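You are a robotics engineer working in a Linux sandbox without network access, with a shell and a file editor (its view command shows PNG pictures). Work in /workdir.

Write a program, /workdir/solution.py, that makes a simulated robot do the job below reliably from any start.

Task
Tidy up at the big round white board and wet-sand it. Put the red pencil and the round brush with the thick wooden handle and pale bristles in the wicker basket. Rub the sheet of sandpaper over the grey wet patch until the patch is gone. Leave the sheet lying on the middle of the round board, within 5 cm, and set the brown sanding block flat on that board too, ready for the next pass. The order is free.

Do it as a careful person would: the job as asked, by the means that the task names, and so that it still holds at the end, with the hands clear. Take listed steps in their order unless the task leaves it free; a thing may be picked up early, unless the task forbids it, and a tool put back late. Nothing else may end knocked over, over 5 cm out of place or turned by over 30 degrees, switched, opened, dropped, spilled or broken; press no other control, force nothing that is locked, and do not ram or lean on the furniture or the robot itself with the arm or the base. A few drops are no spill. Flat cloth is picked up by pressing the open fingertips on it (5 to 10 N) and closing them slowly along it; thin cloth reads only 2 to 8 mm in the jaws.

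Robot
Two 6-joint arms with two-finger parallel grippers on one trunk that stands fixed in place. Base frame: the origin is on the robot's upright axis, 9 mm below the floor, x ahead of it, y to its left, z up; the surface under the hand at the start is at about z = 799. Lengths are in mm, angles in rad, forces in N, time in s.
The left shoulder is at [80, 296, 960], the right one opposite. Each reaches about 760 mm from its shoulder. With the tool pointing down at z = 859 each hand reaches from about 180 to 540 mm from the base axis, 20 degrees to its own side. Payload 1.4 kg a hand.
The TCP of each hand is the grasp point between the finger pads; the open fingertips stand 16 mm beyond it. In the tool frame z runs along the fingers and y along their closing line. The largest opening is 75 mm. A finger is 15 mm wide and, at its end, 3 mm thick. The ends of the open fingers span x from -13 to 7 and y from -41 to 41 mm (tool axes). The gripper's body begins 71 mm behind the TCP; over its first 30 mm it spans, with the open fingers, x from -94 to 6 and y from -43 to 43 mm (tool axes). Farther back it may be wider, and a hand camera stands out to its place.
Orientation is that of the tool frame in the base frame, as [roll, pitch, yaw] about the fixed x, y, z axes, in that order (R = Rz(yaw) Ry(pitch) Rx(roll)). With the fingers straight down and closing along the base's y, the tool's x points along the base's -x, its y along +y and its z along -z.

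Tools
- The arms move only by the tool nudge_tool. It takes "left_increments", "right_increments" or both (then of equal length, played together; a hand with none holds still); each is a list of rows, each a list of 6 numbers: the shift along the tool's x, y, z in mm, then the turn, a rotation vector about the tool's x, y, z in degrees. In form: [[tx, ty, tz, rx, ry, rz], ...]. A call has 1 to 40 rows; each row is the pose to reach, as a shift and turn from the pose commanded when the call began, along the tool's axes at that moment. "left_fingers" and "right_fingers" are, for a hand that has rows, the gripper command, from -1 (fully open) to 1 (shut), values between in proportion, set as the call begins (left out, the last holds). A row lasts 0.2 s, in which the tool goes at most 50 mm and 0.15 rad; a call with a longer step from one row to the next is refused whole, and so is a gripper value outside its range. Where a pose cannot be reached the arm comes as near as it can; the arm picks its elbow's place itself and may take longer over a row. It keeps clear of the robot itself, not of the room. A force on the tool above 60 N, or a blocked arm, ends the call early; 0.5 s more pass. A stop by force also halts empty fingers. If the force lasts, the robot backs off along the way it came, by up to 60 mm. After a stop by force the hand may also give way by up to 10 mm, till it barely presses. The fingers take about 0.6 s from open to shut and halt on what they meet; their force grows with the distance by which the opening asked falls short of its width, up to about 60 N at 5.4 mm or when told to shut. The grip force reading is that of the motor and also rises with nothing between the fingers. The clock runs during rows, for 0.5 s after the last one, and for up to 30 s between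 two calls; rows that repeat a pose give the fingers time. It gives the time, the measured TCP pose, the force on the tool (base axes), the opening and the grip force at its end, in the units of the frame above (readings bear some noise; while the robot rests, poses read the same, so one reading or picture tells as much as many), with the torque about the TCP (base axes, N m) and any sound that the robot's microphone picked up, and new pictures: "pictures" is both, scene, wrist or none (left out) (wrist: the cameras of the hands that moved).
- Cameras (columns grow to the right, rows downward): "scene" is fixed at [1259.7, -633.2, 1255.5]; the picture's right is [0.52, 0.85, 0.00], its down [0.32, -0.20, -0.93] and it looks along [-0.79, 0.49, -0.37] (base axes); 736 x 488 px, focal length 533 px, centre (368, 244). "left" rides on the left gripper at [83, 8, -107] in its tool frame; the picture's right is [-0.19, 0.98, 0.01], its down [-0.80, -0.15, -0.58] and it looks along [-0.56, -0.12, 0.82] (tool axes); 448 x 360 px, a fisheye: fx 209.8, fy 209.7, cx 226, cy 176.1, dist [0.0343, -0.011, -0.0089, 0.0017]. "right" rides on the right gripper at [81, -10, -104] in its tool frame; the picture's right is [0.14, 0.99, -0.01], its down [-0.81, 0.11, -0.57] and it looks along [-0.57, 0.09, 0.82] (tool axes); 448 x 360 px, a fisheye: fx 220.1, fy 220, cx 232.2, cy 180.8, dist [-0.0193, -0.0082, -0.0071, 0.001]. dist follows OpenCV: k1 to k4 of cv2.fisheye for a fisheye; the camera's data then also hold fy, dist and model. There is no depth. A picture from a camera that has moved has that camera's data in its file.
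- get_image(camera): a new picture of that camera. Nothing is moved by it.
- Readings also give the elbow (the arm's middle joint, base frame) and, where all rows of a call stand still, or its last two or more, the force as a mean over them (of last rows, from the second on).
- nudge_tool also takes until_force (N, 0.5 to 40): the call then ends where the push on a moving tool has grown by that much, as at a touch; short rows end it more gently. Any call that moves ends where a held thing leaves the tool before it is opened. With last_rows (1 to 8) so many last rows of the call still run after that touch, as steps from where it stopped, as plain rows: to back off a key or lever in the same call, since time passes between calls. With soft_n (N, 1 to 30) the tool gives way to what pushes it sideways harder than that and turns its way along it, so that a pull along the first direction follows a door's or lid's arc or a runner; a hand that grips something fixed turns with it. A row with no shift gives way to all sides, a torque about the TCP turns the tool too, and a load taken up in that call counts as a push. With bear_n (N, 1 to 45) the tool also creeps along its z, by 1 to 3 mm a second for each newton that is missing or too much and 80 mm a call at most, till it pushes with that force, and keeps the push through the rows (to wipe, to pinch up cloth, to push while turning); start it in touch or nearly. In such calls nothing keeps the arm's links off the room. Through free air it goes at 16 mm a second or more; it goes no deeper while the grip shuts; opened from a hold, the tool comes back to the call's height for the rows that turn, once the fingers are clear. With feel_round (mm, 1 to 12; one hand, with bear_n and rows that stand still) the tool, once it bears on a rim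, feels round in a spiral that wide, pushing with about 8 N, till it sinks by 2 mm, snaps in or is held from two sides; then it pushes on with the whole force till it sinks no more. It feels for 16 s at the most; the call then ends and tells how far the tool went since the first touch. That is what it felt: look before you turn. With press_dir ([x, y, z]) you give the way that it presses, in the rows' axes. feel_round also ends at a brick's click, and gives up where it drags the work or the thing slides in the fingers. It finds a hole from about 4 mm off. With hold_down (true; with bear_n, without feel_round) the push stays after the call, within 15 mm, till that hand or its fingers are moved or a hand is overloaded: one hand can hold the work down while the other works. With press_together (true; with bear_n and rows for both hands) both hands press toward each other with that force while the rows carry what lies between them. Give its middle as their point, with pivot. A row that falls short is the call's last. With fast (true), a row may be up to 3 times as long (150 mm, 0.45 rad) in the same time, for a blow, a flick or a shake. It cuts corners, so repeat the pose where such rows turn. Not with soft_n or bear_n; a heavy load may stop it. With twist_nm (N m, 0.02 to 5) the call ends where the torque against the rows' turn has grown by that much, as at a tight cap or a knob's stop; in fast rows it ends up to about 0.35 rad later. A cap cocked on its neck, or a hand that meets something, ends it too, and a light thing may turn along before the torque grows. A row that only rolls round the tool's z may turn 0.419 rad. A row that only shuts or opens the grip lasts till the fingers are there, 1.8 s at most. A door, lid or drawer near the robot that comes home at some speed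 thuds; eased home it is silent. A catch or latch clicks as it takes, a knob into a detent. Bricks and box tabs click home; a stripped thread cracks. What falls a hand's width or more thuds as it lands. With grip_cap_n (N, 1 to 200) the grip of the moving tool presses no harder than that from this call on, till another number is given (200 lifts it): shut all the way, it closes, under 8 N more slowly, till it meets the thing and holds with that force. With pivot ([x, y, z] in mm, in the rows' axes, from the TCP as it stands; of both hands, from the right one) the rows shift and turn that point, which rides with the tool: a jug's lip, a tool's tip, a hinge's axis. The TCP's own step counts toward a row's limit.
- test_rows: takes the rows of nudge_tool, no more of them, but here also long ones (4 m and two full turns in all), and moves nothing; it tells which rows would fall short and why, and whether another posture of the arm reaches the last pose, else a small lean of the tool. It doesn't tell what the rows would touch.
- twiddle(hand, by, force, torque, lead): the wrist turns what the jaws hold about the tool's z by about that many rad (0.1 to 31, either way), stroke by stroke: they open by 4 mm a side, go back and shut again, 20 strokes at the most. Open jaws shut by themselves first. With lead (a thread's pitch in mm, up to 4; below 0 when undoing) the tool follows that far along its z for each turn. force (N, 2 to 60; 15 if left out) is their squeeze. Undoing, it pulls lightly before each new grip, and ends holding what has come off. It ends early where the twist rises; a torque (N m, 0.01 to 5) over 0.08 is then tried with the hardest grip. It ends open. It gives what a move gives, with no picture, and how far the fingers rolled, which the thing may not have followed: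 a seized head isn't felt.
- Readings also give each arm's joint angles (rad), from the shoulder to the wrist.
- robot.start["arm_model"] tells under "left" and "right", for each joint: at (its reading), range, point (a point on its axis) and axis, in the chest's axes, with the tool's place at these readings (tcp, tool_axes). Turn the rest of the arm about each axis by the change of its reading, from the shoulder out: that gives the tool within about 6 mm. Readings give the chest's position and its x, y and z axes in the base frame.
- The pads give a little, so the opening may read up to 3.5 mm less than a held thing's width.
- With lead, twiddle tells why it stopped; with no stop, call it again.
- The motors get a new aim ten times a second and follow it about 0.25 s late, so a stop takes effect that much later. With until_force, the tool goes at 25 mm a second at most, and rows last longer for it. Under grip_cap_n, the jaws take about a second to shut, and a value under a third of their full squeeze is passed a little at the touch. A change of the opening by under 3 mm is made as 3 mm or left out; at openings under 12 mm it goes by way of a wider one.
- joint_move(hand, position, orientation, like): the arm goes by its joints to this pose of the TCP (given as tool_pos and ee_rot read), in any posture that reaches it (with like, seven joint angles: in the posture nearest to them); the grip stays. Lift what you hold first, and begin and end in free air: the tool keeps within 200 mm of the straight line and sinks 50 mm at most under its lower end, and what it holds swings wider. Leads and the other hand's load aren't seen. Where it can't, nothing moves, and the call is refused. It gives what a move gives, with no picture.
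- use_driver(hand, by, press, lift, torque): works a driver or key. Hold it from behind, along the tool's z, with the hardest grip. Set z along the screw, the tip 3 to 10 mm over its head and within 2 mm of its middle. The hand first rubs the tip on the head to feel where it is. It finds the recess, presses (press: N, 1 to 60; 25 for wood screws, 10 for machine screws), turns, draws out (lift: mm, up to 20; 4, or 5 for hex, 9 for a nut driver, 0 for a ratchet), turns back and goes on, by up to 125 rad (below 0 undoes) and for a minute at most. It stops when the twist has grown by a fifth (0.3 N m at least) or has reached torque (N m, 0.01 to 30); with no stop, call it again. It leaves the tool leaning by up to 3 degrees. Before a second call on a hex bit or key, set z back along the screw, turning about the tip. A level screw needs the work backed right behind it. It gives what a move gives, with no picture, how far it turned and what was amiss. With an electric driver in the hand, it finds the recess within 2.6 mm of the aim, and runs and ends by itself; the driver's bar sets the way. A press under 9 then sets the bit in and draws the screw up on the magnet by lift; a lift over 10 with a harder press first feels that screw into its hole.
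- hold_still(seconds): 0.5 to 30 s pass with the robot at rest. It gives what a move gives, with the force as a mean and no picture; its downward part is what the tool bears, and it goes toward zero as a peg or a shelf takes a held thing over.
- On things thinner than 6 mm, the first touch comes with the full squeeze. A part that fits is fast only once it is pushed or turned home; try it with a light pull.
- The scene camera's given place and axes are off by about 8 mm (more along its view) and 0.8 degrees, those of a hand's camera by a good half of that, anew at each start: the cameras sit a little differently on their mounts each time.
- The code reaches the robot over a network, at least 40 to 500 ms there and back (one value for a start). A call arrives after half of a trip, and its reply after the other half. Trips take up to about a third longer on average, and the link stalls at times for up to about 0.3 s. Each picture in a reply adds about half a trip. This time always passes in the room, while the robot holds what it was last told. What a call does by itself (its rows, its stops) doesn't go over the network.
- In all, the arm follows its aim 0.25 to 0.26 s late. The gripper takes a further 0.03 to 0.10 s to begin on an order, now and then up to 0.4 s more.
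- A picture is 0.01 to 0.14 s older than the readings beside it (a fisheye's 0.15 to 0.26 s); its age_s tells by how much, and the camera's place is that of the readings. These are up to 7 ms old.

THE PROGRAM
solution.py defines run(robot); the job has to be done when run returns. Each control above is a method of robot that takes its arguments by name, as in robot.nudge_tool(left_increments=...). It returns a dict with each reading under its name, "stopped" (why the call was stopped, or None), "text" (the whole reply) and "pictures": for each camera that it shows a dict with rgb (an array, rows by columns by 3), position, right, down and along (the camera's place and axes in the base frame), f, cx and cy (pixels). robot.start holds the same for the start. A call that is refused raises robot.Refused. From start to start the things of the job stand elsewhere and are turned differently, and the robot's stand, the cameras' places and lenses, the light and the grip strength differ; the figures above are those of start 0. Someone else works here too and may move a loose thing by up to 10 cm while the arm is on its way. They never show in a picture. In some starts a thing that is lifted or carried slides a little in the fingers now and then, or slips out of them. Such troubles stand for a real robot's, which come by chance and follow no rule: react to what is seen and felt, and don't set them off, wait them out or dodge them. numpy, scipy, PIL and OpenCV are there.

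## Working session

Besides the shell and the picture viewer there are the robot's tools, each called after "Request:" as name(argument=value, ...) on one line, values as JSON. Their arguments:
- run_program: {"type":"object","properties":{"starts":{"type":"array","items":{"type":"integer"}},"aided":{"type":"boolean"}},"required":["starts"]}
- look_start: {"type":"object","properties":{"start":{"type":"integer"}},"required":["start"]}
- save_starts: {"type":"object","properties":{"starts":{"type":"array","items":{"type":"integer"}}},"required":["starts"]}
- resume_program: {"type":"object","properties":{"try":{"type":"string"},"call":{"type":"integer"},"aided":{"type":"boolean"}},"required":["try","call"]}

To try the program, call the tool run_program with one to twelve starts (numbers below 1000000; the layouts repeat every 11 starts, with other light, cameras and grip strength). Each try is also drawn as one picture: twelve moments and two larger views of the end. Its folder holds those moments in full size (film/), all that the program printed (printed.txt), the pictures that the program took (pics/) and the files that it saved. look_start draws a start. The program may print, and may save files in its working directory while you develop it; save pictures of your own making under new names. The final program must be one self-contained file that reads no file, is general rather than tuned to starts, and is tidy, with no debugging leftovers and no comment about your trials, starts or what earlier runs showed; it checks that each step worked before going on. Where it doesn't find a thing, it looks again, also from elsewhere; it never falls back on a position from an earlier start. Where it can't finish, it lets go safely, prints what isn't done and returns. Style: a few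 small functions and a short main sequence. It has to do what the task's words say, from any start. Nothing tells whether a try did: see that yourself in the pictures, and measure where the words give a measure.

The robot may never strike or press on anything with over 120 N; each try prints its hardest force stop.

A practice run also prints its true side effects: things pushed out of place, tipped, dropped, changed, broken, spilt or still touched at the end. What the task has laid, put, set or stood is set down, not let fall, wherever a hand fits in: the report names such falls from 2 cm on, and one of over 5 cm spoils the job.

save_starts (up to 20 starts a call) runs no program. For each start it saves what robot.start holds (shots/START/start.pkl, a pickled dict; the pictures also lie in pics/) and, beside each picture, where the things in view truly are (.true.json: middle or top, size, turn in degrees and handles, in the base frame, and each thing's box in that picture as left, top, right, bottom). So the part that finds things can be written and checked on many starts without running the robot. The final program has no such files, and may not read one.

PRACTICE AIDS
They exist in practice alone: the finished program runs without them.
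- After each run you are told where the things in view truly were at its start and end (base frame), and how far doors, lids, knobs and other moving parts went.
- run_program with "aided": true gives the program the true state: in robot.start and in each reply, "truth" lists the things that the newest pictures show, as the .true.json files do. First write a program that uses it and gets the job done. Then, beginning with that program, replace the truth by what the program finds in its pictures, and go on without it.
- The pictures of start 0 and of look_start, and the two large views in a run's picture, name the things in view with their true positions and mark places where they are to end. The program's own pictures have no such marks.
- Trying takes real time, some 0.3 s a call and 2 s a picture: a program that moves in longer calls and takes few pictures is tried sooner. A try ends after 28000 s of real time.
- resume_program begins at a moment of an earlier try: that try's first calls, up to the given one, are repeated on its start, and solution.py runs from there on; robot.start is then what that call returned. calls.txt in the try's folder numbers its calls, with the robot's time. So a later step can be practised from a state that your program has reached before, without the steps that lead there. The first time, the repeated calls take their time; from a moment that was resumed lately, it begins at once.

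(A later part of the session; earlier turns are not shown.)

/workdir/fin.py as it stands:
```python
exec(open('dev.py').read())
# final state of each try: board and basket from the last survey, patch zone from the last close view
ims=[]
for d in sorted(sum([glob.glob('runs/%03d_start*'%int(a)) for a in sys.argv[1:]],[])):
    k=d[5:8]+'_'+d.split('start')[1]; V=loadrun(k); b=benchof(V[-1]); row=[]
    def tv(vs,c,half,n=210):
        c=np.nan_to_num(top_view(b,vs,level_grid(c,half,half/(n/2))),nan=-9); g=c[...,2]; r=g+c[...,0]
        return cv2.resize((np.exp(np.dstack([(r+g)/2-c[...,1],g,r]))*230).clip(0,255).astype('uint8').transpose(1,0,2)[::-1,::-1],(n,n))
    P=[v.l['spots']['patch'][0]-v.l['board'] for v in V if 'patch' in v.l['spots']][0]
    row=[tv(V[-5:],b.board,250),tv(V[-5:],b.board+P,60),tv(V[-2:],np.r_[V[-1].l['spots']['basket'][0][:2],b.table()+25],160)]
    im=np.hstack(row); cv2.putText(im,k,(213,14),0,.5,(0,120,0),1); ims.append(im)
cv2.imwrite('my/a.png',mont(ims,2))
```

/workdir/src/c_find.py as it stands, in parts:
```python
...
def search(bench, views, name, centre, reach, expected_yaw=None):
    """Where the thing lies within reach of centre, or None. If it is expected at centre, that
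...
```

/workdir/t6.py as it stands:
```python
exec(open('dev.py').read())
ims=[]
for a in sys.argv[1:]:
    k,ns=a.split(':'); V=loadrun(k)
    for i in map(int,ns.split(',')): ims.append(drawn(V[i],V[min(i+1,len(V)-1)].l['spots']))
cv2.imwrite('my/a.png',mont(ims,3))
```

Request:
run_program(starts=[22,24,25,26,27,28,29,30,31])

```text
start 22: the program ran to its end; ended at 401 s after 205 calls; force stops 0; side effects: none; picture: runs/011_start22/film.png
truly, at the start (base frame, mm): pencil middle [544.0, -111.0, 828.0], turned 9.0 degrees; wicker basket middle [392.0, 159.0, 845.0], turned 98.0 degrees; round wax brush middle [556.0, 47.0, 818.0], turned -92.0 degrees; 220-grit sandpaper middle [426.0, -341.0, 825.0], its own corners [[494.0, -402.0, 824.0], [472.0, -263.0, 824.0], [358.0, -281.0, 824.0], [380.0, -420.0, 824.0]], 100% lying open; round board middle [535.0, -298.0, 811.0], turned 95.0 degrees; sanding block middle [352.0, -46.0, 814.0], turned -160.0 degrees; wood primer tin lid middle [449.0, 380.0, 899.0], turned 53.0 degrees; wood primer tin middle [449.0, 380.0, 848.0], turned 53.0 degrees; wax tin middle [385.0, 408.0, 931.0], turned 87.0 degrees; wax tin lid middle [385.0, 408.0, 964.0], turned 87.0 degrees; top coat tin lid middle [360.0, 442.0, 899.0], turned 75.0 degrees; top coat tin middle [360.0, 442.0, 848.0], turned 75.0 degrees; spray bottle middle [661.0, 190.0, 875.0], turned 95.0 degrees; teal paint jar lid middle [518.0, 478.0, 855.0], turned 108.0 degrees; spray head middle [670.0, 191.0, 962.0], turned 95.0 degrees; dryer heat switch middle [466.0, -576.0, 819.0], slid to 14.0 (shut 0.0, open 14.0)
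truly, at the end (base frame, mm): pencil middle [378.0, 159.0, 827.0], turned -4.0 degrees; wicker basket middle [375.0, 156.0, 845.0], turned 96.0 degrees; round wax brush middle [375.0, 156.0, 842.0], turned -46.0 degrees; 220-grit sandpaper middle [520.0, -302.0, 824.0], its own corners [[594.0, -355.0, 824.0], [558.0, -220.0, 824.0], [447.0, -249.0, 824.0], [482.0, -384.0, 824.0]], 100% lying open; round board middle [518.0, -325.0, 811.0], turned 98.0 degrees; sanding block middle [395.0, -395.0, 839.0], turned 123.0 degrees; wax tin lid middle [385.0, 408.0, 964.0], turned 87.0 degrees; wax tin middle [385.0, 408.0, 931.0], turned 87.0 degrees; top coat tin lid middle [360.0, 442.0, 899.0], turned 75.0 degrees; dark wax jar lid middle [351.0, 544.0, 874.0], turned -104.0 degrees; top coat tin middle [360.0, 442.0, 848.0], turned 75.0 degrees; wood primer tin lid middle [449.0, 380.0, 899.0], turned 53.0 degrees; dark wax jar middle [351.0, 544.0, 839.0], turned -104.0 degrees; wood primer tin middle [449.0, 380.0, 848.0], turned 53.0 degrees; teal paint jar lid middle [518.0, 478.0, 855.0], turned 108.0 degrees; teal paint jar middle [518.0, 478.0, 829.0], turned 108.0 degrees
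truly, parts that move: dryer heat switch slides from 0 (shut) to 14 (open) mm: 14 at the start, 14 to 14 on the way, 14 at the end; spray trigger turns from 0 (shut) to 18 (open) degrees: -0 at the start, -0 to -0 on the way, -0 at the end; dryer speed switch slides from 0 (shut) to 14 (open) mm: 0 at the start, 0 to 0 on the way, 0 at the end
Looking again: the brush was not found
Looking again: the fingers slid on the sheet
Done: put the pencil in the basket
Done: put the round brush in the basket
Done: sand the wet patch away
Done: leave the sheet on the middle of the board
Done: set the sanding block on the board

start 24: the program ran to its end; ended at 370 s after 189 calls; force stops 0; side effects: none; picture: runs/011_start24/film.png
truly, at the start (base frame, mm): pencil middle [537.0, -139.0, 824.0], turned -161.0 degrees; wicker basket middle [406.0, 170.0, 841.0], turned 103.0 degrees; round wax brush middle [604.0, 22.0, 814.0], turned 84.0 degrees; 220-grit sandpaper middle [433.0, -354.0, 821.0], its own corners [[500.0, -416.0, 820.0], [481.0, -277.0, 820.0], [367.0, -292.0, 820.0], [386.0, -431.0, 820.0]], 100% lying open; round board middle [543.0, -313.0, 807.0], turned 94.0 degrees; sanding block middle [366.0, -49.0, 810.0], turned 177.0 degrees; wood primer tin lid middle [473.0, 367.0, 895.0], turned 52.0 degrees; wood primer tin middle [473.0, 367.0, 844.0], turned 52.0 degrees; wax tin middle [410.0, 397.0, 927.0], turned 86.0 degrees; wax tin lid middle [410.0, 397.0, 960.0], turned 86.0 degrees; top coat tin lid middle [386.0, 431.0, 895.0], turned 74.0 degrees; top coat tin middle [386.0, 431.0, 844.0], turned 74.0 degrees; teal paint jar lid middle [540.0, 461.0, 851.0], turned 130.0 degrees; teal paint jar middle [540.0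, 461.0, 825.0], turned 130.0 degrees; spray bottle middle [681.0, 173.0, 871.0], turned 94.0 degrees; dryer heat switch middle [468.0, -589.0, 815.0], slid to 14.0 (shut 0.0, open 14.0)
truly, at the end (base frame, mm): pencil middle [396.0, 168.0, 825.0], turned -57.0 degrees; wicker basket middle [405.0, 171.0, 841.0], turned 103.0 degrees; round wax brush middle [392.0, 183.0, 839.0], turned 10.0 degrees; 220-grit sandpaper middle [548.0, -303.0, 820.0], its own corners [[625.0, -349.0, 820.0], [578.0, -217.0, 820.0], [470.0, -256.0, 820.0], [517.0, -388.0, 820.0]], 100% lying open; round board middle [546.0, -316.0, 807.0], turned 93.0 degrees; sanding block middle [414.0, -393.0, 835.0], turned 120.0 degrees; wax tin lid middle [410.0, 397.0, 960.0], turned 86.0 degrees; wax tin middle [410.0, 397.0, 927.0], turned 86.0 degrees; top coat tin lid middle [386.0, 431.0, 895.0], turned 74.0 degrees; top coat tin middle [386.0, 431.0, 844.0], turned 74.0 degrees; wood primer tin lid middle [473.0, 367.0, 895.0], turned 52.0 degrees; dark wax jar lid middle [471.0, 534.0, 863.0], turned -96.0 degrees; wood primer tin middle [473.0, 367.0, 844.0], turned 52.0 degrees; dark wax jar middle [471.0, 534.0, 831.0], turned -96.0 degrees; teal paint jar lid middle [540.0, 461.0, 851.0], turned 130.0 degrees; teal paint jar middle [540.0, 461.0, 825.0], turned 130.0 degrees
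truly, parts that move: dryer heat switch slides from 0 (shut) to 14 (open) mm: 14 at the start, 14 to 14 on the way, 14 at the end; spray trigger turns from 0 (shut) to 18 (open) degrees: -0 at the start, -0 to -0 on the way, -0 at the end; dryer speed switch slides from 0 (shut) to 14 (open) mm: 0 at the start, 0 to 0 on the way, 0 at the end
Looking again: the fingers slid on the sheet
Done: put the pencil in the basket
Done: put the round brush in the basket
Done: sand the wet patch away
Done: leave the sheet on the middle of the board
Done: set the sanding block on the board

start 25: the program ran to its end; ended at 287 s after 153 calls; force stops 0; side effects: none; picture: runs/011_start25/film.png
truly, at the start (base frame, mm): pencil middle [463.0, -210.0, 822.0], turned -11.0 degrees; wicker basket middle [349.0, 119.0, 838.0], turned 80.0 degrees; round wax brush middle [545.0, -28.0, 811.0], turned -89.0 degrees; 220-grit sandpaper middle [341.0, -403.0, 818.0], its own corners [[402.0, -470.0, 818.0], [394.0, -330.0, 818.0], [279.0, -337.0, 818.0], [287.0, -477.0, 818.0]], 100% lying open; round board middle [453.0, -370.0, 805.0], turned 89.0 degrees; sanding block middle [269.0, -95.0, 808.0], turned -1.0 degrees; wood primer tin lid middle [433.0, 313.0, 893.0], turned 47.0 degrees; teal paint jar lid middle [500.0, 370.0, 849.0], turned 84.0 degrees; wood primer tin middle [433.0, 313.0, 842.0], turned 47.0 degrees; teal paint jar middle [500.0, 370.0, 823.0], turned 84.0 degrees; wax tin middle [372.0, 347.0, 925.0], turned 81.0 degrees; wax tin lid middle [372.0, 347.0, 958.0], turned 81.0 degrees; dark wax jar lid middle [428.0, 496.0, 861.0], turned -97.0 degrees; dark wax jar middle [428.0, 496.0, 829.0], turned -97.0 degrees; spray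 bottle middle [626.0, 104.0, 869.0], turned 89.0 degrees; spray head middle [635.0, 104.0, 956.0], turned 89.0 degrees
truly, at the end (base frame, mm): pencil middle [351.0, 118.0, 821.0], turned -48.0 degrees; wicker basket middle [349.0, 119.0, 838.0], turned 80.0 degrees; round wax brush middle [331.0, 113.0, 834.0], turned -51.0 degrees; 220-grit sandpaper middle [443.0, -361.0, 818.0], its own corners [[511.0, -420.0, 818.0], [487.0, -282.0, 818.0], [374.0, -302.0, 818.0], [398.0, -440.0, 818.0]], 100% lying open; round board middle [453.0, -370.0, 805.0], turned 89.0 degrees; sanding block middle [374.0, -498.0, 833.0], turned -30.0 degrees; wax tin lid middle [372.0, 347.0, 958.0], turned 81.0 degrees; top coat tin lid middle [350.0, 383.0, 893.0], turned 69.0 degrees; wax tin middle [372.0, 347.0, 925.0], turned 81.0 degrees; top coat tin middle [350.0, 383.0, 842.0], turned 69.0 degrees; wood primer tin lid middle [433.0, 313.0, 893.0], turned 47.0 degrees; dark wax jar lid middle [428.0, 496.0, 861.0], turned -97.0 degrees; dark wax jar middle [428.0, 496.0, 829.0], turned -97.0 degrees; wood primer tin middle [433.0, 313.0, 842.0], turned 47.0 degrees; teal paint jar lid middle [500.0, 370.0, 849.0], turned 84.0 degrees; teal paint jar middle [500.0, 370.0, 823.0], turned 84.0 degrees
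truly, parts that move: spray trigger turns from 0 (shut) to 18 (open) degrees: -0 at the start, -0 to -0 on the way, -0 at the end; dryer heat switch slides from 0 (shut) to 14 (open) mm: 14 at the start, 14 to 14 on the way, 14 at the end; dryer speed switch slides from 0 (shut) to 14 (open) mm: 0 at the start, 0 to 0 on the way, 0 at the end
Done: put the pencil in the basket
Done: put the round brush in the basket
Done: sand the wet patch away
Done: leave the sheet on the middle of the board
Done: set the sanding block on the board

start 26: the program ran to its end; ended at 262 s after 153 calls; force stops 0; side effects: none; picture: runs/011_start26/film.png
truly, at the start (base frame, mm): pencil middle [511.0, -191.0, 823.0], turned 156.0 degrees; wicker basket middle [367.0, 125.0, 840.0], turned 87.0 degrees; round wax brush middle [565.0, -26.0, 813.0], turned 79.0 degrees; 220-grit sandpaper middle [363.0, -387.0, 820.0], its own corners [[424.0, -454.0, 819.0], [417.0, -314.0, 819.0], [302.0, -320.0, 819.0], [309.0, -459.0, 819.0]], 100% lying open; round board middle [476.0, -355.0, 806.0], turned 89.0 degrees; sanding block middle [323.0, -84.0, 809.0], turned 175.0 degrees; wax tin middle [404.0, 363.0, 926.0], turned 81.0 degrees; wax tin lid middle [403.0, 363.0, 959.0], turned 81.0 degrees; top coat tin lid middle [382.0, 400.0, 894.0], turned 69.0 degrees; top coat tin middle [382.0, 400.0, 843.0], turned 69.0 degrees; wood primer tin lid middle [464.0, 328.0, 894.0], turned 47.0 degrees; wood primer tin middle [464.0, 328.0, 843.0], turned 47.0 degrees; teal paint jar lid middle [559.0, 418.0, 850.0], turned 71.0 degrees; dark wax jar lid middle [480.0, 505.0, 861.0], turned -162.0 degrees; teal paint jar middle [559.0, 418.0, 824.0],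 turned 71.0 degrees; dark wax jar middle [480.0, 505.0, 830.0], turned -162.0 degrees
truly, at the end (base frame, mm): pencil middle [356.0, 134.0, 824.0], turned -29.0 degrees; wicker basket middle [358.0, 133.0, 840.0], turned 87.0 degrees; round wax brush middle [357.0, 133.0, 840.0], turned 37.0 degrees; 220-grit sandpaper middle [476.0, -347.0, 819.0], its own corners [[513.0, -430.0, 819.0], [550.0, -295.0, 819.0], [439.0, -264.0, 819.0], [402.0, -399.0, 819.0]], 100% lying open; round board middle [476.0, -355.0, 806.0], turned 89.0 degrees; sanding block middle [369.0, -461.0, 834.0], turned 135.0 degrees; wax tin lid middle [403.0, 363.0, 959.0], turned 81.0 degrees; wax tin middle [404.0, 363.0, 926.0], turned 81.0 degrees; top coat tin lid middle [382.0, 400.0, 894.0], turned 69.0 degrees; top coat tin middle [382.0, 400.0, 843.0], turned 69.0 degrees; wood primer tin lid middle [464.0, 328.0, 894.0], turned 47.0 degrees; dark wax jar lid middle [480.0, 505.0, 861.0], turned -162.0 degrees; wood primer tin middle [464.0, 328.0, 843.0], turned 47.0 degrees; dark wax jar middle [480.0, 505.0, 830.0], turned -162.0 degrees; teal paint jar lid middle [559.0, 418.0, 850.0], turned 71.0 degrees; teal paint jar middle [559.0, 418.0, 824.0], turned 71.0 degrees
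truly, parts that move: dryer heat switch slides from 0 (shut) to 14 (open) mm: 14 at the start, 14 to 14 on the way, 14 at the end; dryer speed switch slides from 0 (shut) to 14 (open) mm: 0 at the start, 0 to 0 on the way, 0 at the end; spray trigger turns from 0 (shut) to 18 (open) degrees: -0 at the start, -0 to -0 on the way, -0 at the end
Done: put the pencil in the basket
Done: put the round brush in the basket
Done: sand the wet patch away
Done: leave the sheet on the middle of the board
Done: set the sanding block on the board

start 27: the program ran to its end; ended at 278 s after 156 calls; force stops 0; side effects: none; picture: runs/011_start27/film.png
truly, at the start (base frame, mm): pencil middle [522.0, -239.0, 828.0], turned -146.0 degrees; wicker basket middle [427.0, 73.0, 845.0], turned 96.0 degrees; round wax brush middle [609.0, -40.0, 818.0], turned 79.0 degrees; 220-grit sandpaper middle [381.0, -415.0, 825.0], its own corners [[439.0, -484.0, 825.0], [439.0, -344.0, 825.0], [324.0, -345.0, 825.0], [324.0, -485.0, 825.0]], 100% lying open; round board middle [496.0, -388.0, 812.0], turned 86.0 degrees; sanding block middle [350.0, -110.0, 814.0], turned 166.0 degrees; top coat tin middle [435.0, 370.0, 849.0], turned 66.0 degrees; wax tin middle [455.0, 333.0, 931.0], turned 78.0 degrees; wax tin lid middle [455.0, 333.0, 964.0], turned 78.0 degrees; wood primer tin lid middle [514.0, 295.0, 899.0], turned 44.0 degrees; wood primer tin middle [514.0, 295.0, 849.0], turned 44.0 degrees; dark wax jar lid middle [495.0, 476.0, 864.0], turned -91.0 degrees; dark wax jar middle [495.0, 476.0, 834.0], turned -91.0 degrees; teal paint jar lid middle [602.0, 407.0, 856.0], turned 103.0 degrees; teal paint jar middle [602.0, 407.0, 830.0], turned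 103.0 degrees; portion cup lid middle [715.0, -66.0, 832.0], turned 86.0 degrees
truly, at the end (base frame, mm): pencil middle [425.0, 74.0, 826.0], turned -59.0 degrees; wicker basket middle [422.0, 80.0, 845.0], turned 95.0 degrees; round wax brush middle [423.0, 84.0, 840.0], turned -4.0 degrees; 220-grit sandpaper middle [487.0, -377.0, 825.0], its own corners [[511.0, -464.0, 825.0], [568.0, -336.0, 825.0], [463.0, -289.0, 825.0], [406.0, -417.0, 825.0]], 100% lying open; round board middle [496.0, -388.0, 812.0], turned 86.0 degrees; sanding block middle [388.0, -492.0, 839.0], turned 134.0 degrees; wax tin lid middle [455.0, 333.0, 964.0], turned 78.0 degrees; top coat tin lid middle [435.0, 370.0, 899.0], turned 66.0 degrees; wax tin middle [455.0, 333.0, 931.0], turned 78.0 degrees; top coat tin middle [435.0, 370.0, 849.0], turned 66.0 degrees; dark wax jar lid middle [495.0, 476.0, 864.0], turned -91.0 degrees; wood primer tin lid middle [514.0, 295.0, 899.0], turned 44.0 degrees; dark wax jar middle [495.0, 476.0, 834.0], turned -91.0 degrees; wood primer tin middle [514.0, 295.0, 849.0], turned 44.0 degrees; teal paint jar lid middle [602.0, 407.0, 856.0], turned 103.0 degrees; teal paint jar middle [602.0, 407.0, 830.0], turned 103.0 degrees
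truly, parts that move: spray trigger turns from 0 (shut) to 18 (open) degrees: -0 at the start, -0 to -0 on the way, -0 at the end; dryer heat switch slides from 0 (shut) to 14 (open) mm: 14 at the start, 14 to 14 on the way, 14 at the end; dryer speed switch slides from 0 (shut) to 14 (open) mm: 0 at the start, 0 to 0 on the way, 0 at the end
Done: put the pencil in the basket
Done: put the round brush in the basket
Done: sand the wet patch away
Done: leave the sheet on the middle of the board
Done: set the sanding block on the board

start 28: the program ran to its end; ended at 297 s after 156 calls; force stops 0; side effects: none; picture: runs/011_start28/film.png
truly, at the start (base frame, mm): pencil middle [514.0, -154.0, 819.0], turned 26.0 degrees; wicker basket middle [392.0, 181.0, 835.0], turned 89.0 degrees; round wax brush middle [581.0, 44.0, 808.0], turned 103.0 degrees; 220-grit sandpaper middle [402.0, -355.0, 815.0], its own corners [[465.0, -420.0, 815.0], [453.0, -280.0, 815.0], [338.0, -290.0, 815.0], [350.0, -429.0, 815.0]], 100% lying open; round board middle [513.0, -319.0, 802.0], turned 91.0 degrees; sanding block middle [305.0, -33.0, 805.0], turned 21.0 degrees; wood primer tin lid middle [478.0, 363.0, 890.0], turned 49.0 degrees; wood primer tin middle [478.0, 363.0, 839.0], turned 49.0 degrees; wax tin middle [416.0, 396.0, 922.0], turned 83.0 degrees; wax tin lid middle [416.0, 396.0, 954.0], turned 83.0 degrees; top coat tin lid middle [394.0, 432.0, 890.0], turned 71.0 degrees; top coat tin middle [394.0, 432.0, 839.0], turned 71.0 degrees; spray bottle middle [675.0, 158.0, 866.0], turned 91.0 degrees; dryer heat switch middle [424.0, -592.0, 809.0], slid to 14.0 (shut 0.0, open 14.0); spray head middle [684.0, 158.0, 953.0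], turned 91.0 degrees; dark wax jar middle [431.0, 525.0, 828.0], turned -136.0 degrees
truly, at the end (base frame, mm): pencil middle [395.0, 190.0, 819.0], turned 146.0 degrees; wicker basket middle [392.0, 181.0, 835.0], turned 89.0 degrees; round wax brush middle [403.0, 172.0, 831.0], turned -178.0 degrees; 220-grit sandpaper middle [508.0, -312.0, 815.0], its own corners [[575.0, -373.0, 815.0], [554.0, -234.0, 815.0], [441.0, -251.0, 815.0], [461.0, -389.0, 815.0]], 100% lying open; round board middle [513.0, -320.0, 802.0], turned 91.0 degrees; sanding block middle [511.0, -469.0, 830.0], turned 0.0 degrees; wax tin lid middle [416.0, 396.0, 954.0], turned 83.0 degrees; wax tin middle [416.0, 396.0, 922.0], turned 83.0 degrees; top coat tin lid middle [394.0, 432.0, 890.0], turned 71.0 degrees; top coat tin middle [394.0, 432.0, 839.0], turned 71.0 degrees; dark wax jar lid middle [431.0, 525.0, 862.0], turned -136.0 degrees; wood primer tin lid middle [478.0, 363.0, 890.0], turned 49.0 degrees; dark wax jar middle [431.0, 525.0, 828.0], turned -136.0 degrees; wood primer tin middle [478.0, 363.0, 839.0], turned 49.0 degrees; teal paint jar lid middle [549.0, 498.0, 846.0], turned 140.0 degrees; teal paint jar middle [549.0, 498.0, 820.0], turned 140.0 degrees
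truly, parts that move: dryer heat switch slides from 0 (shut) to 14 (open) mm: 14 at the start, 14 to 14 on the way, 14 at the end; spray trigger turns from 0 (shut) to 18 (open) degrees: -0 at the start, -0 to -0 on the way, -0 at the end; dryer speed switch slides from 0 (shut) to 14 (open) mm: 0 at the start, 0 to 0 on the way, 0 at the end
Done: put the pencil in the basket
Done: put the round brush in the basket
Done: sand the wet patch away
Done: leave the sheet on the middle of the board
Done: set the sanding block on the board

start 29: the program ran to its end; ended at 320 s after 174 calls; force stops 0; side effects: none; picture: runs/011_start29/film.png
truly, at the start (base frame, mm): pencil middle [504.0, -128.0, 825.0], turned 24.0 degrees; wicker basket middle [348.0, 150.0, 842.0], turned -12.0 degrees; round wax brush middle [572.0, 26.0, 815.0], turned -97.0 degrees; 220-grit sandpaper middle [387.0, -343.0, 822.0], its own corners [[452.0, -407.0, 822.0], [437.0, -268.0, 822.0], [323.0, -280.0, 822.0], [337.0, -419.0, 822.0]], 100% lying open; round board middle [499.0, -306.0, 809.0], turned 92.0 degrees; sanding block middle [329.0, -52.0, 812.0], turned -173.0 degrees; wood primer tin lid middle [450.0, 376.0, 897.0], turned 50.0 degrees; wood primer tin middle [450.0, 376.0, 846.0], turned 50.0 degrees; wax tin middle [388.0, 408.0, 929.0], turned 84.0 degrees; wax tin lid middle [388.0, 408.0, 961.0], turned 84.0 degrees; spray bottle middle [651.0, 175.0, 873.0], turned 92.0 degrees; top coat tin middle [365.0, 443.0, 846.0], turned 72.0 degrees; teal paint jar lid middle [530.0, 509.0, 853.0], turned 81.0 degrees; spray head middle [660.0, 175.0, 960.0], turned 92.0 degrees; teal paint jar middle [530.0, 509.0, 827.0], turned 81.0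 degrees; spray trigger middle [686.0, 176.0, 940.0], turned to -0.0 degrees (shut 0.0, open 18.0)
truly, at the end (base frame, mm): pencil middle [356.0, 167.0, 820.0], turned -41.0 degrees; wicker basket middle [361.0, 160.0, 842.0], turned -16.0 degrees; round wax brush middle [367.0, 160.0, 834.0], turned -145.0 degrees; 220-grit sandpaper middle [492.0, -294.0, 822.0], its own corners [[545.0, -367.0, 822.0], [554.0, -228.0, 822.0], [439.0, -220.0, 822.0], [430.0, -360.0, 822.0]], 100% lying open; round board middle [499.0, -306.0, 809.0], turned 92.0 degrees; sanding block middle [392.0, -410.0, 837.0], turned 135.0 degrees; wax tin lid middle [388.0, 408.0, 961.0], turned 84.0 degrees; wax tin middle [388.0, 408.0, 929.0], turned 84.0 degrees; top coat tin lid middle [365.0, 443.0, 897.0], turned 72.0 degrees; dark wax jar lid middle [354.0, 536.0, 864.0], turned -126.0 degrees; wood primer tin lid middle [450.0, 376.0, 897.0], turned 50.0 degrees; top coat tin middle [365.0, 443.0, 846.0], turned 72.0 degrees; dark wax jar middle [354.0, 536.0, 832.0], turned -126.0 degrees; wood primer tin middle [450.0, 376.0, 846.0], turned 50.0 degrees; teal paint jar lid middle [530.0, 509.0, 853.0], turned 81.0 degrees; teal paint jar middle [530.0, 509.0, 827.0], turned 81.0 degrees
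truly, parts that move: spray trigger turns from 0 (shut) to 18 (open) degrees: -0 at the start, -0 to -0 on the way, -0 at the end; dryer heat switch slides from 0 (shut) to 14 (open) mm: 14 at the start, 14 to 14 on the way, 14 at the end; dryer speed switch slides from 0 (shut) to 14 (open) mm: 0 at the start, 0 to 0 on the way, 0 at the end
Done: put the pencil in the basket
Done: put the round brush in the basket
Done: sand the wet patch away
Done: leave the sheet on the middle of the board
Done: set the sanding block on the board

start 30: the program ran to its end; ended at 327 s after 188 calls; force stops 0; side effects: none; picture: runs/011_start30/film.png
truly, at the start (base frame, mm): pencil middle [459.0, -381.0, 818.0], turned -23.0 degrees; wicker basket middle [378.0, -51.0, 835.0], turned 79.0 degrees; round wax brush middle [566.0, -248.0, 808.0], turned 89.0 degrees; 220-grit sandpaper middle [336.0, -577.0, 815.0], its own corners [[393.0, -647.0, 814.0], [394.0, -507.0, 814.0], [279.0, -507.0, 814.0], [278.0, -647.0, 814.0]], 100% lying open; round board middle [451.0, -551.0, 801.0], turned 86.0 degrees; sanding block middle [319.0, -255.0, 804.0], turned 172.0 degrees; dark wax jar lid middle [481.0, 320.0, 863.0], turned -93.0 degrees; top coat tin lid middle [395.0, 207.0, 889.0], turned 66.0 degrees; dark wax jar middle [481.0, 320.0, 828.0], turned -93.0 degrees; top coat tin middle [395.0, 207.0, 838.0], turned 66.0 degrees; wax tin middle [415.0, 170.0, 921.0], turned 78.0 degrees; wax tin lid middle [415.0, 170.0, 954.0], turned 78.0 degrees; wood primer tin lid middle [473.0, 131.0, 889.0], turned 44.0 degrees; wood primer tin middle [473.0, 131.0, 838.0], turned 44.0 degrees; teal paint jar lid middle [548.0, 179.0, 845.0],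 turned 92.0 degrees; teal paint jar middle [548.0, 179.0, 819.0], turned 92.0 degrees
truly, at the end (base frame, mm): pencil middle [387.0, -62.0, 816.0], turned -10.0 degrees; wicker basket middle [377.0, -51.0, 835.0], turned 79.0 degrees; round wax brush middle [371.0, -44.0, 827.0], turned 8.0 degrees; 220-grit sandpaper middle [454.0, -544.0, 815.0], its own corners [[531.0, -591.0, 814.0], [485.0, -459.0, 814.0], [377.0, -497.0, 814.0], [423.0, -629.0, 814.0]], 100% lying open; round board middle [447.0, -549.0, 801.0], turned 86.0 degrees; sanding block middle [318.0, -625.0, 829.0], turned 119.0 degrees; dark wax jar lid middle [481.0, 320.0, 863.0], turned -93.0 degrees; top coat tin lid middle [395.0, 207.0, 889.0], turned 66.0 degrees; wax tin lid middle [415.0, 170.0, 954.0], turned 78.0 degrees; wax tin middle [415.0, 170.0, 921.0], turned 78.0 degrees; dark wax jar middle [481.0, 320.0, 828.0], turned -93.0 degrees; top coat tin middle [395.0, 207.0, 838.0], turned 66.0 degrees; cotton rag middle [408.0, 604.0, 790.0], its own corners [[525.0, 484.0, 790.0], [527.0, 709.0, 792.0], [306.0, 715.0, 790.0], [303.0, 490.0, 790.0]], 100% lying open; wood primer tin lid middle [473.0, 131.0, 889.0], turned 44.0 degrees; white paint jar lid middle [645.0, 414.0, 876.0], turned 120.0 degrees; teal paint jar lid middle [548.0, 179.0, 845.0], turned 92.0 degrees
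truly, parts that move: dryer heat switch slides from 0 (shut) to 14 (open) mm: 14 at the start, 14 to 14 on the way, 14 at the end; dryer speed switch slides from 0 (shut) to 14 (open) mm: 0 at the start, 0 to 0 on the way, 0 at the end; spray trigger turns from 0 (shut) to 18 (open) degrees: -0 at the start, -0 to -0 on the way, -0 at the end
Looking again: stopped in row 8 (right hand): the held thing left the tool; the commanded pose is now the measured one
Done: put the pencil in the basket
Done: put the round brush in the basket
Done: sand the wet patch away
Done: leave the sheet on the middle of the board
Done: set the sanding block on the board

start 31: the program ran to its end; ended at 397 s after 210 calls; force stops 0; side effects: none; picture: runs/011_start31/film.png
truly, at the start (base frame, mm): pencil middle [553.0, -103.0, 822.0], turned -176.0 degrees; wicker basket middle [414.0, 211.0, 839.0], turned 95.0 degrees; round wax brush middle [612.0, 98.0, 812.0], turned 79.0 degrees; 220-grit sandpaper middle [458.0, -290.0, 819.0], its own corners [[526.0, -350.0, 819.0], [503.0, -212.0, 819.0], [389.0, -231.0, 819.0], [413.0, -369.0, 819.0]], 100% lying open; round board middle [566.0, -245.0, 806.0], turned 96.0 degrees; sanding block middle [359.0, 1.0, 808.0], turned -160.0 degrees; wood primer tin lid middle [471.0, 431.0, 894.0], turned 54.0 degrees; wood primer tin middle [471.0, 431.0, 843.0], turned 54.0 degrees; wax tin middle [407.0, 459.0, 926.0], turned 88.0 degrees; spray bottle middle [685.0, 245.0, 870.0], turned 96.0 degrees; spray head middle [695.0, 246.0, 956.0], turned 96.0 degrees; top coat tin middle [381.0, 492.0, 843.0], turned 76.0 degrees; teal paint jar lid middle [531.0, 526.0, 850.0], turned 139.0 degrees; teal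 paint jar middle [531.0, 526.0, 824.0], turned 139.0 degrees; spray trigger middle [720.0, 248.0, 937.0], turned to -0.0 degrees (shut 0.0, open 18.0); dryer heat switch middle [501.0, -525.0, 813.0], slid to 14.0 (shut 0.0, open 14.0)
truly, at the end (base frame, mm): pencil middle [416.0, 204.0, 818.0], turned -59.0 degrees; wicker basket middle [411.0, 214.0, 839.0], turned 94.0 degrees; round wax brush middle [409.0, 215.0, 833.0], turned 0.0 degrees; 220-grit sandpaper middle [564.0, -232.0, 819.0], its own corners [[654.0, -222.0, 819.0], [536.0, -146.0, 819.0], [474.0, -242.0, 819.0], [591.0, -318.0, 819.0]], 100% lying open; round board middle [565.0, -246.0, 806.0], turned 96.0 degrees; sanding block middle [442.0, -318.0, 833.0], turned 119.0 degrees; wax tin lid middle [407.0, 459.0, 958.0], turned 88.0 degrees; wax tin middle [407.0, 459.0, 926.0], turned 88.0 degrees; top coat tin lid middle [381.0, 492.0, 894.0], turned 76.0 degrees; wood primer tin lid middle [471.0, 431.0, 894.0], turned 54.0 degrees; top coat tin middle [381.0, 492.0, 843.0], turned 76.0 degrees; wood primer tin middle [471.0, 431.0, 843.0], turned 54.0 degrees; dark wax jar lid middle [432.0, 592.0, 861.0], turned -76.0 degrees; dark wax jar middle [432.0, 592.0, 829.0], turned -76.0 degrees; teal paint jar lid middle [531.0, 526.0, 850.0], turned 139.0 degrees; teal paint jar middle [531.0, 526.0, 824.0], turned 139.0 degrees
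truly, parts that move: spray trigger turns from 0 (shut) to 18 (open) degrees: -0 at the start, -0 to -0 on the way, -0 at the end; dryer heat switch slides from 0 (shut) to 14 (open) mm: 14 at the start, 14 to 14 on the way, 14 at the end; dryer speed switch slides from 0 (shut) to 14 (open) mm: 0 at the start, 0 to 0 on the way, 0 at the end
Looking again: not seen to be done: put the pencil in the basket
Looking again: the fingers slid on the sheet
Done: put the pencil in the basket
Done: put the round brush in the basket
Done: sand the wet patch away
Done: leave the sheet on the middle of the board
Done: set the sanding block on the board
```

```bash
cd /workdir && for s in 22 24 31; do echo == $s; grep "work_sheet\|search sheet.*reach 140\|find_patch" runs/011_start$s/out.txt | sed 's/do_chores\/work_sheet\///; s/  */ /g' | awk '/sink/{l=$0;next} {if(l)print l; l=""; print}' | grep -v "snap\|travel\|settle\|rise" | cut -c1-125 | head -$([ $s = 22 ] && echo 30 || echo 14); done; python3 fin.py 11
```

```text
== 22
# find_patch Disc(p=array([ 445.9, -192.7, 821.3]), radius=30.680700302124023)
# find_patch Disc(p=array([ 446. , -191.7, 822.2]), radius=30.24629020690918)
# search sheet v24 reach 140 fit 0.75 [ 421.2 -341. 822.2] 100 from centre [ 0. -0.3]
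# search sheet v25 reach 140 fit 0.71 [ 422.1 -342.2 822.2] 98 from centre [ 0.9 -1.2]
 r press_on_sheet/sink t209 [ 422.7 -343.3 843.2] e [ 3.5 -1.4 13.9] F [4.0, -0.7, 9.3] w 0.0 
 r slide_sheet/drag t213 [ 445.4 -197.3 843.5] e [ 2.1 -4.8 14.1] F [-5.8, -3.6, 4.1] w 0.0 
# search sheet v26 reach 140 fit 0.57 [ 446.8 -198.8 822.2] 120 from centre [ 1.9 -0.3]
 r drag t223 [ 461.6 -218.7 845.6] e [22.6 16.1 14.6] F [7.4, 4.3, 6.9] w 0.0 
 r drag t232 [ 433.7 -218.4 845.4] e [18.5 5.8 12.8] F [5.6, 1.6, 4.3] w 0.0 
 r drag t235 [ 419.6 -198.5 845.2] e [10.9 10.2 11.7] F [-1.0, 2.6, 5.3] w 0.0 
 r drag t244 [ 418.5 -211. 845.1] e [-18.9 -14.3 10.6] F [-8.5, -3.8, 4.9] w 0.0 
 r drag t253 [ 442.6 -168.6 844.2] e [-10.1 -9.7 11.4] F [-7.6, -4.6, 3.9] w 0.0 
 r drag t255 [ 431.8 -163.1 844.5] e [ 4.6 -4.9 12.8] F [-3.0, -1.0, 4.3] w 0.0 
 r slide_sheet/drag t259 [ 520.5 -282.3 844.6] e [-5.1 14. 18.1] F [10.1, 2.3, 6.7] w 0.0 
# search sheet v27 reach 140 fit 0.49 [ 553.3 -203.3 822.2] 121 from centre [32.2 76.9]
# find_patch None
# search sheet v35 reach 140 fit 0.70 [ 556.7 -205.2 818.9] 122 from centre [ 1.2 -1.6]
# search sheet v36 reach 140 fit 0.61 [ 557.9 -205.6 818.9] 121 from centre [ 1.2 -0.3]
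 r press_on_sheet/sink t312 [ 557.5 -205.9 842. ] e [-0.7 -0.4 16.1] F [-2.7, -0.5, 5.9] w 0.0 
 r slide_sheet/drag t315 [ 519.1 -308.3 841.3] e [ 9.5 15.4 16.5] F [-7.1, 2.4, 4.4] w 0.0 
# search sheet v37 reach 140 fit 0.63 [ 515.9 -303.5 818.9] 104 from centre [-4.7 2.8]
# search sheet v38 reach 140 fit 0.69 [ 517.5 -300.4 818.9] 106 from centre [1.6 3.1]
# find_patch None
# search sheet v41 reach 140 fit 0.74 [ 518.7 -300.7 818.9] 105 from centre [ 1.2 -0.3]
# find_patch None
== 24
# find_patch Disc(p=array([ 473.3, -204.3, 820.3]), radius=27.906179428100586)
 l park t162 [ 288.4 422.9 1048.8] e [ 0.2 -1.5 -0.2] F [4.7, 2.2, 3.7] w 50.5 
# search sheet v15 reach 140 fit 0.73 [ 445.1 -354.4 820.3] 97 from centre [-0.9 0.3]
# search sheet v16 reach 140 fit 0.70 [ 446.7 -355.1 820.3] 97 from centre [ 1.6 -0.6]
 r press_on_sheet/sink t176 [ 447. -355. 841.5] e [ 1.9 -0.9 14. ] F [3.0, -2.6, 7.3] w 0.0 
 r slide_sheet/drag t180 [ 474.8 -211.5 842.2] e [ 1.6 -7.3 15.5] F [-2.4, -1.9, 5.3] w 0.0 
# search sheet v17 reach 140 fit 0.62 [ 475.9 -212.6 820.3] 114 from centre [0.9 0. ]
 r drag t190 [ 487.3 -230.6 842.8] e [22.4 13.4 14. ] F [8.8, 4.9, 11.6] w 0.0 
 r drag t199 [ 459.6 -218. 842.5] e [ 19.1 -12.7 12.2] F [5.5, -3.1, 5.6] w 0.0 
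 r drag t200 [ 450.8 -196.9 842.6] e [12.3 -1.1 12.6] F [3.0, 0.6, 4.3] w 0.0 
 r drag t209 [ 452.8 -216.7 842.3] e [ 7.9 -11.9 11.8] F [0.5, -2.3, 5.4] w 0.0 
 r drag t218 [ 477.6 -177.7 841.5] e [-20.6 -12.6 14.6] F [-12.7, -4.6, 1.8] w 0.0 
 r drag t219 [ 478.8 -176.6 841.6] e [-2.8 -7.3 15. ] F [-7.9, -4.0, 2.3] w 0.0 
 r slide_sheet/drag t222 [ 539.4 -292. 842.6] e [-11.7 20.8 20.3] F [-9.2, 3.4, 5.6] w 0.0 
== 31
# find_patch Disc(p=array([ 486. , -140.5, 815.8]), radius=29.790817260742188)
# find_patch Disc(p=array([ 488.7, -146.7, 816.7]), radius=38.04764938354492)
 l park t190 [ 288.4 425.8 1049. ] e [0.2 1.2 0. ] F [2.7, 1.6, 3.6] w 40.3 
# search sheet v24 reach 140 fit 0.76 [ 461.8 -289.2 816.7] 100 from centre [-0.9 -0.6]
# search sheet v25 reach 140 fit 0.72 [ 462.5 -289.8 816.7] 100 from centre [ 0.6 -0.6]
 r press_on_sheet/sink t203 [ 463.4 -290. 838.4] e [ 2.7 -0.4 14.5] F [4.4, 0.5, 6.3] w 0.0 
 r slide_sheet/drag t207 [ 487.9 -153.7 839.1] e [ 0.8 -6.5 17.7] F [8.5, 2.0, 6.4] w 0.0 
# search sheet v26 reach 140 fit 0.54 [ 489.1 -157.8 816.7] 115 from centre [ 0.3 -1.9]
 r drag t216 [ 517.4 -169.5 839.5] e [ 4.2 22.9 18.1] F [5.4, 4.9, 6.1] w 0.0 
 r drag t225 [ 472.6 -119.6 839.6] e [ 4.3 17.7 15.9] F [2.7, 5.2, 6.7] w 0.0 
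 r drag t234 [ 453.6 -152.7 839.6] e [ 8.7 12.8 13.9] F [2.1, 2.6, 5.5] w 0.0 
 r drag t243 [ 467.4 -172.1 839.6] e [28.6 -9.4 13.7] F [8.0, -1.6, 7.5] w 0.0 
 r drag t251 [ 492.5 -136.7 840.1] e [26. 3.4 17. ] F [-1.3, -1.0, 3.8] w 0.0 
 r drag t260 [ 484.3 -109.5 840. ] e [15.4 -4.2 17.2] F [-4.5, -4.4, 4.8] w 0.0 
```

View /workdir/my/a.png

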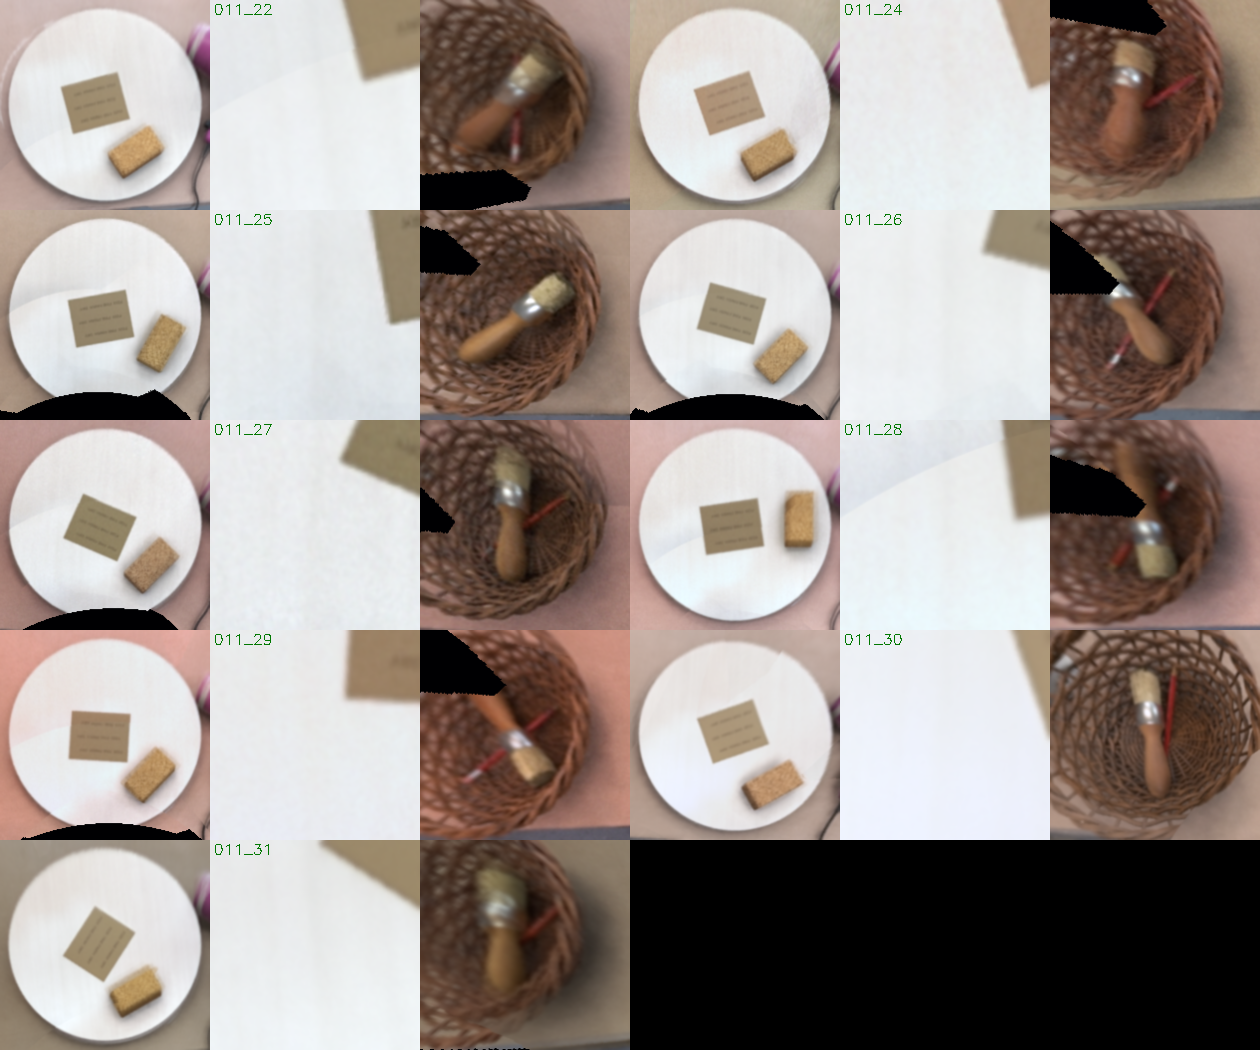

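```bash
cd /workdir && for d in runs/01[01]_start*; do echo -n "${d#runs/} "; grep -A3 "slide_sheet/look/snap" $d/out.txt | grep "search sheet" | sed 's/.*fit \([0-9.]*\).*\] \([-0-9]*\) from centre/\1 y\2/; s/  */ /g' | tr '\n' '|'; grep "work_sheet/drag" $d/out.txt | python3 -c "
import sys,re,numpy as np
F=np.array([eval(re.search(r'F (\[.*?\])',l).group(1)) for l in sys.stdin]); print(' n',len(F),'Fz %.1f'%F[:,2].mean(),'Fxy %.1f'%np.hypot(F[:,0],F[:,1]).mean())"; done; python3 t6.py 11_22:26,27 11_24:17,18 11_31:26,27
```

```text
010_start1 0.60 y97 [-7.8 9.7]|0.47 y96 [-1.2 10.9]|# search sheet v22 reach 140 fit 0.44 NONE| n 6 Fz 5.6 Fxy 6.2
010_start10 0.60 y110 [ 1.2 -1.2]|0.57 y52 [-5. -2.2]| n 6 Fz 5.3 Fxy 4.7
010_start7 0.58 y118 [ 0. -2.2]|0.50 y103 [ 25.3 -11.9]|0.57 y113 [-2.8 -3.1]|0.64 y89 [-3.4 -0.9]| n 12 Fz 5.0 Fxy 5.3
011_start22 0.57 y120 [ 1.9 -0.3]|0.49 y121 [32.2 76.9]|0.63 y104 [-4.7 2.8]| n 6 Fz 4.9 Fxy 6.4
011_start24 0.62 y114 [0.9 0. ]|0.52 y122 [33.1 88.4]|0.64 y108 [-3.8 -1.2]| n 6 Fz 5.2 Fxy 7.4
011_start25 0.56 y120 [-0.9 -0.9]|0.58 y100 [-6.9 -4.7]| n 6 Fz 5.2 Fxy 5.0
011_start26 0.58 y115 [-0.9 0.3]|0.58 y75 [ 5.3 -5.3]| n 6 Fz 4.6 Fxy 5.6
011_start27 0.48 y110 [-1.6 -0.6]|0.50 y67 [-8.1 -2.8]| n 6 Fz 5.9 Fxy 3.3
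011_start28 0.51 y114 [2.5 1.6]|0.49 y98 [-4.7 -2.2]| n 6 Fz 5.6 Fxy 5.4
011_start29 0.50 y116 [2.2 0.6]|0.56 y99 [-2.5 -8.1]|# search sheet v22 reach 140 fit 0.38 NONE|0.54 y87 [ 0. -1.9]| n 8 Fz 4.7 Fxy 6.2
011_start30 0.55 y109 [-2.5 -0.3]|0.54 y108 [ 2.8 -9.1]| n 6 Fz 7.5 Fxy 6.3
011_start31 0.54 y115 [ 0.3 -1.9]|0.48 y152 [11.9 42.8]|0.49 y145 [-2.2 1.9]| n 6 Fz 5.7 Fxy 5.4
```

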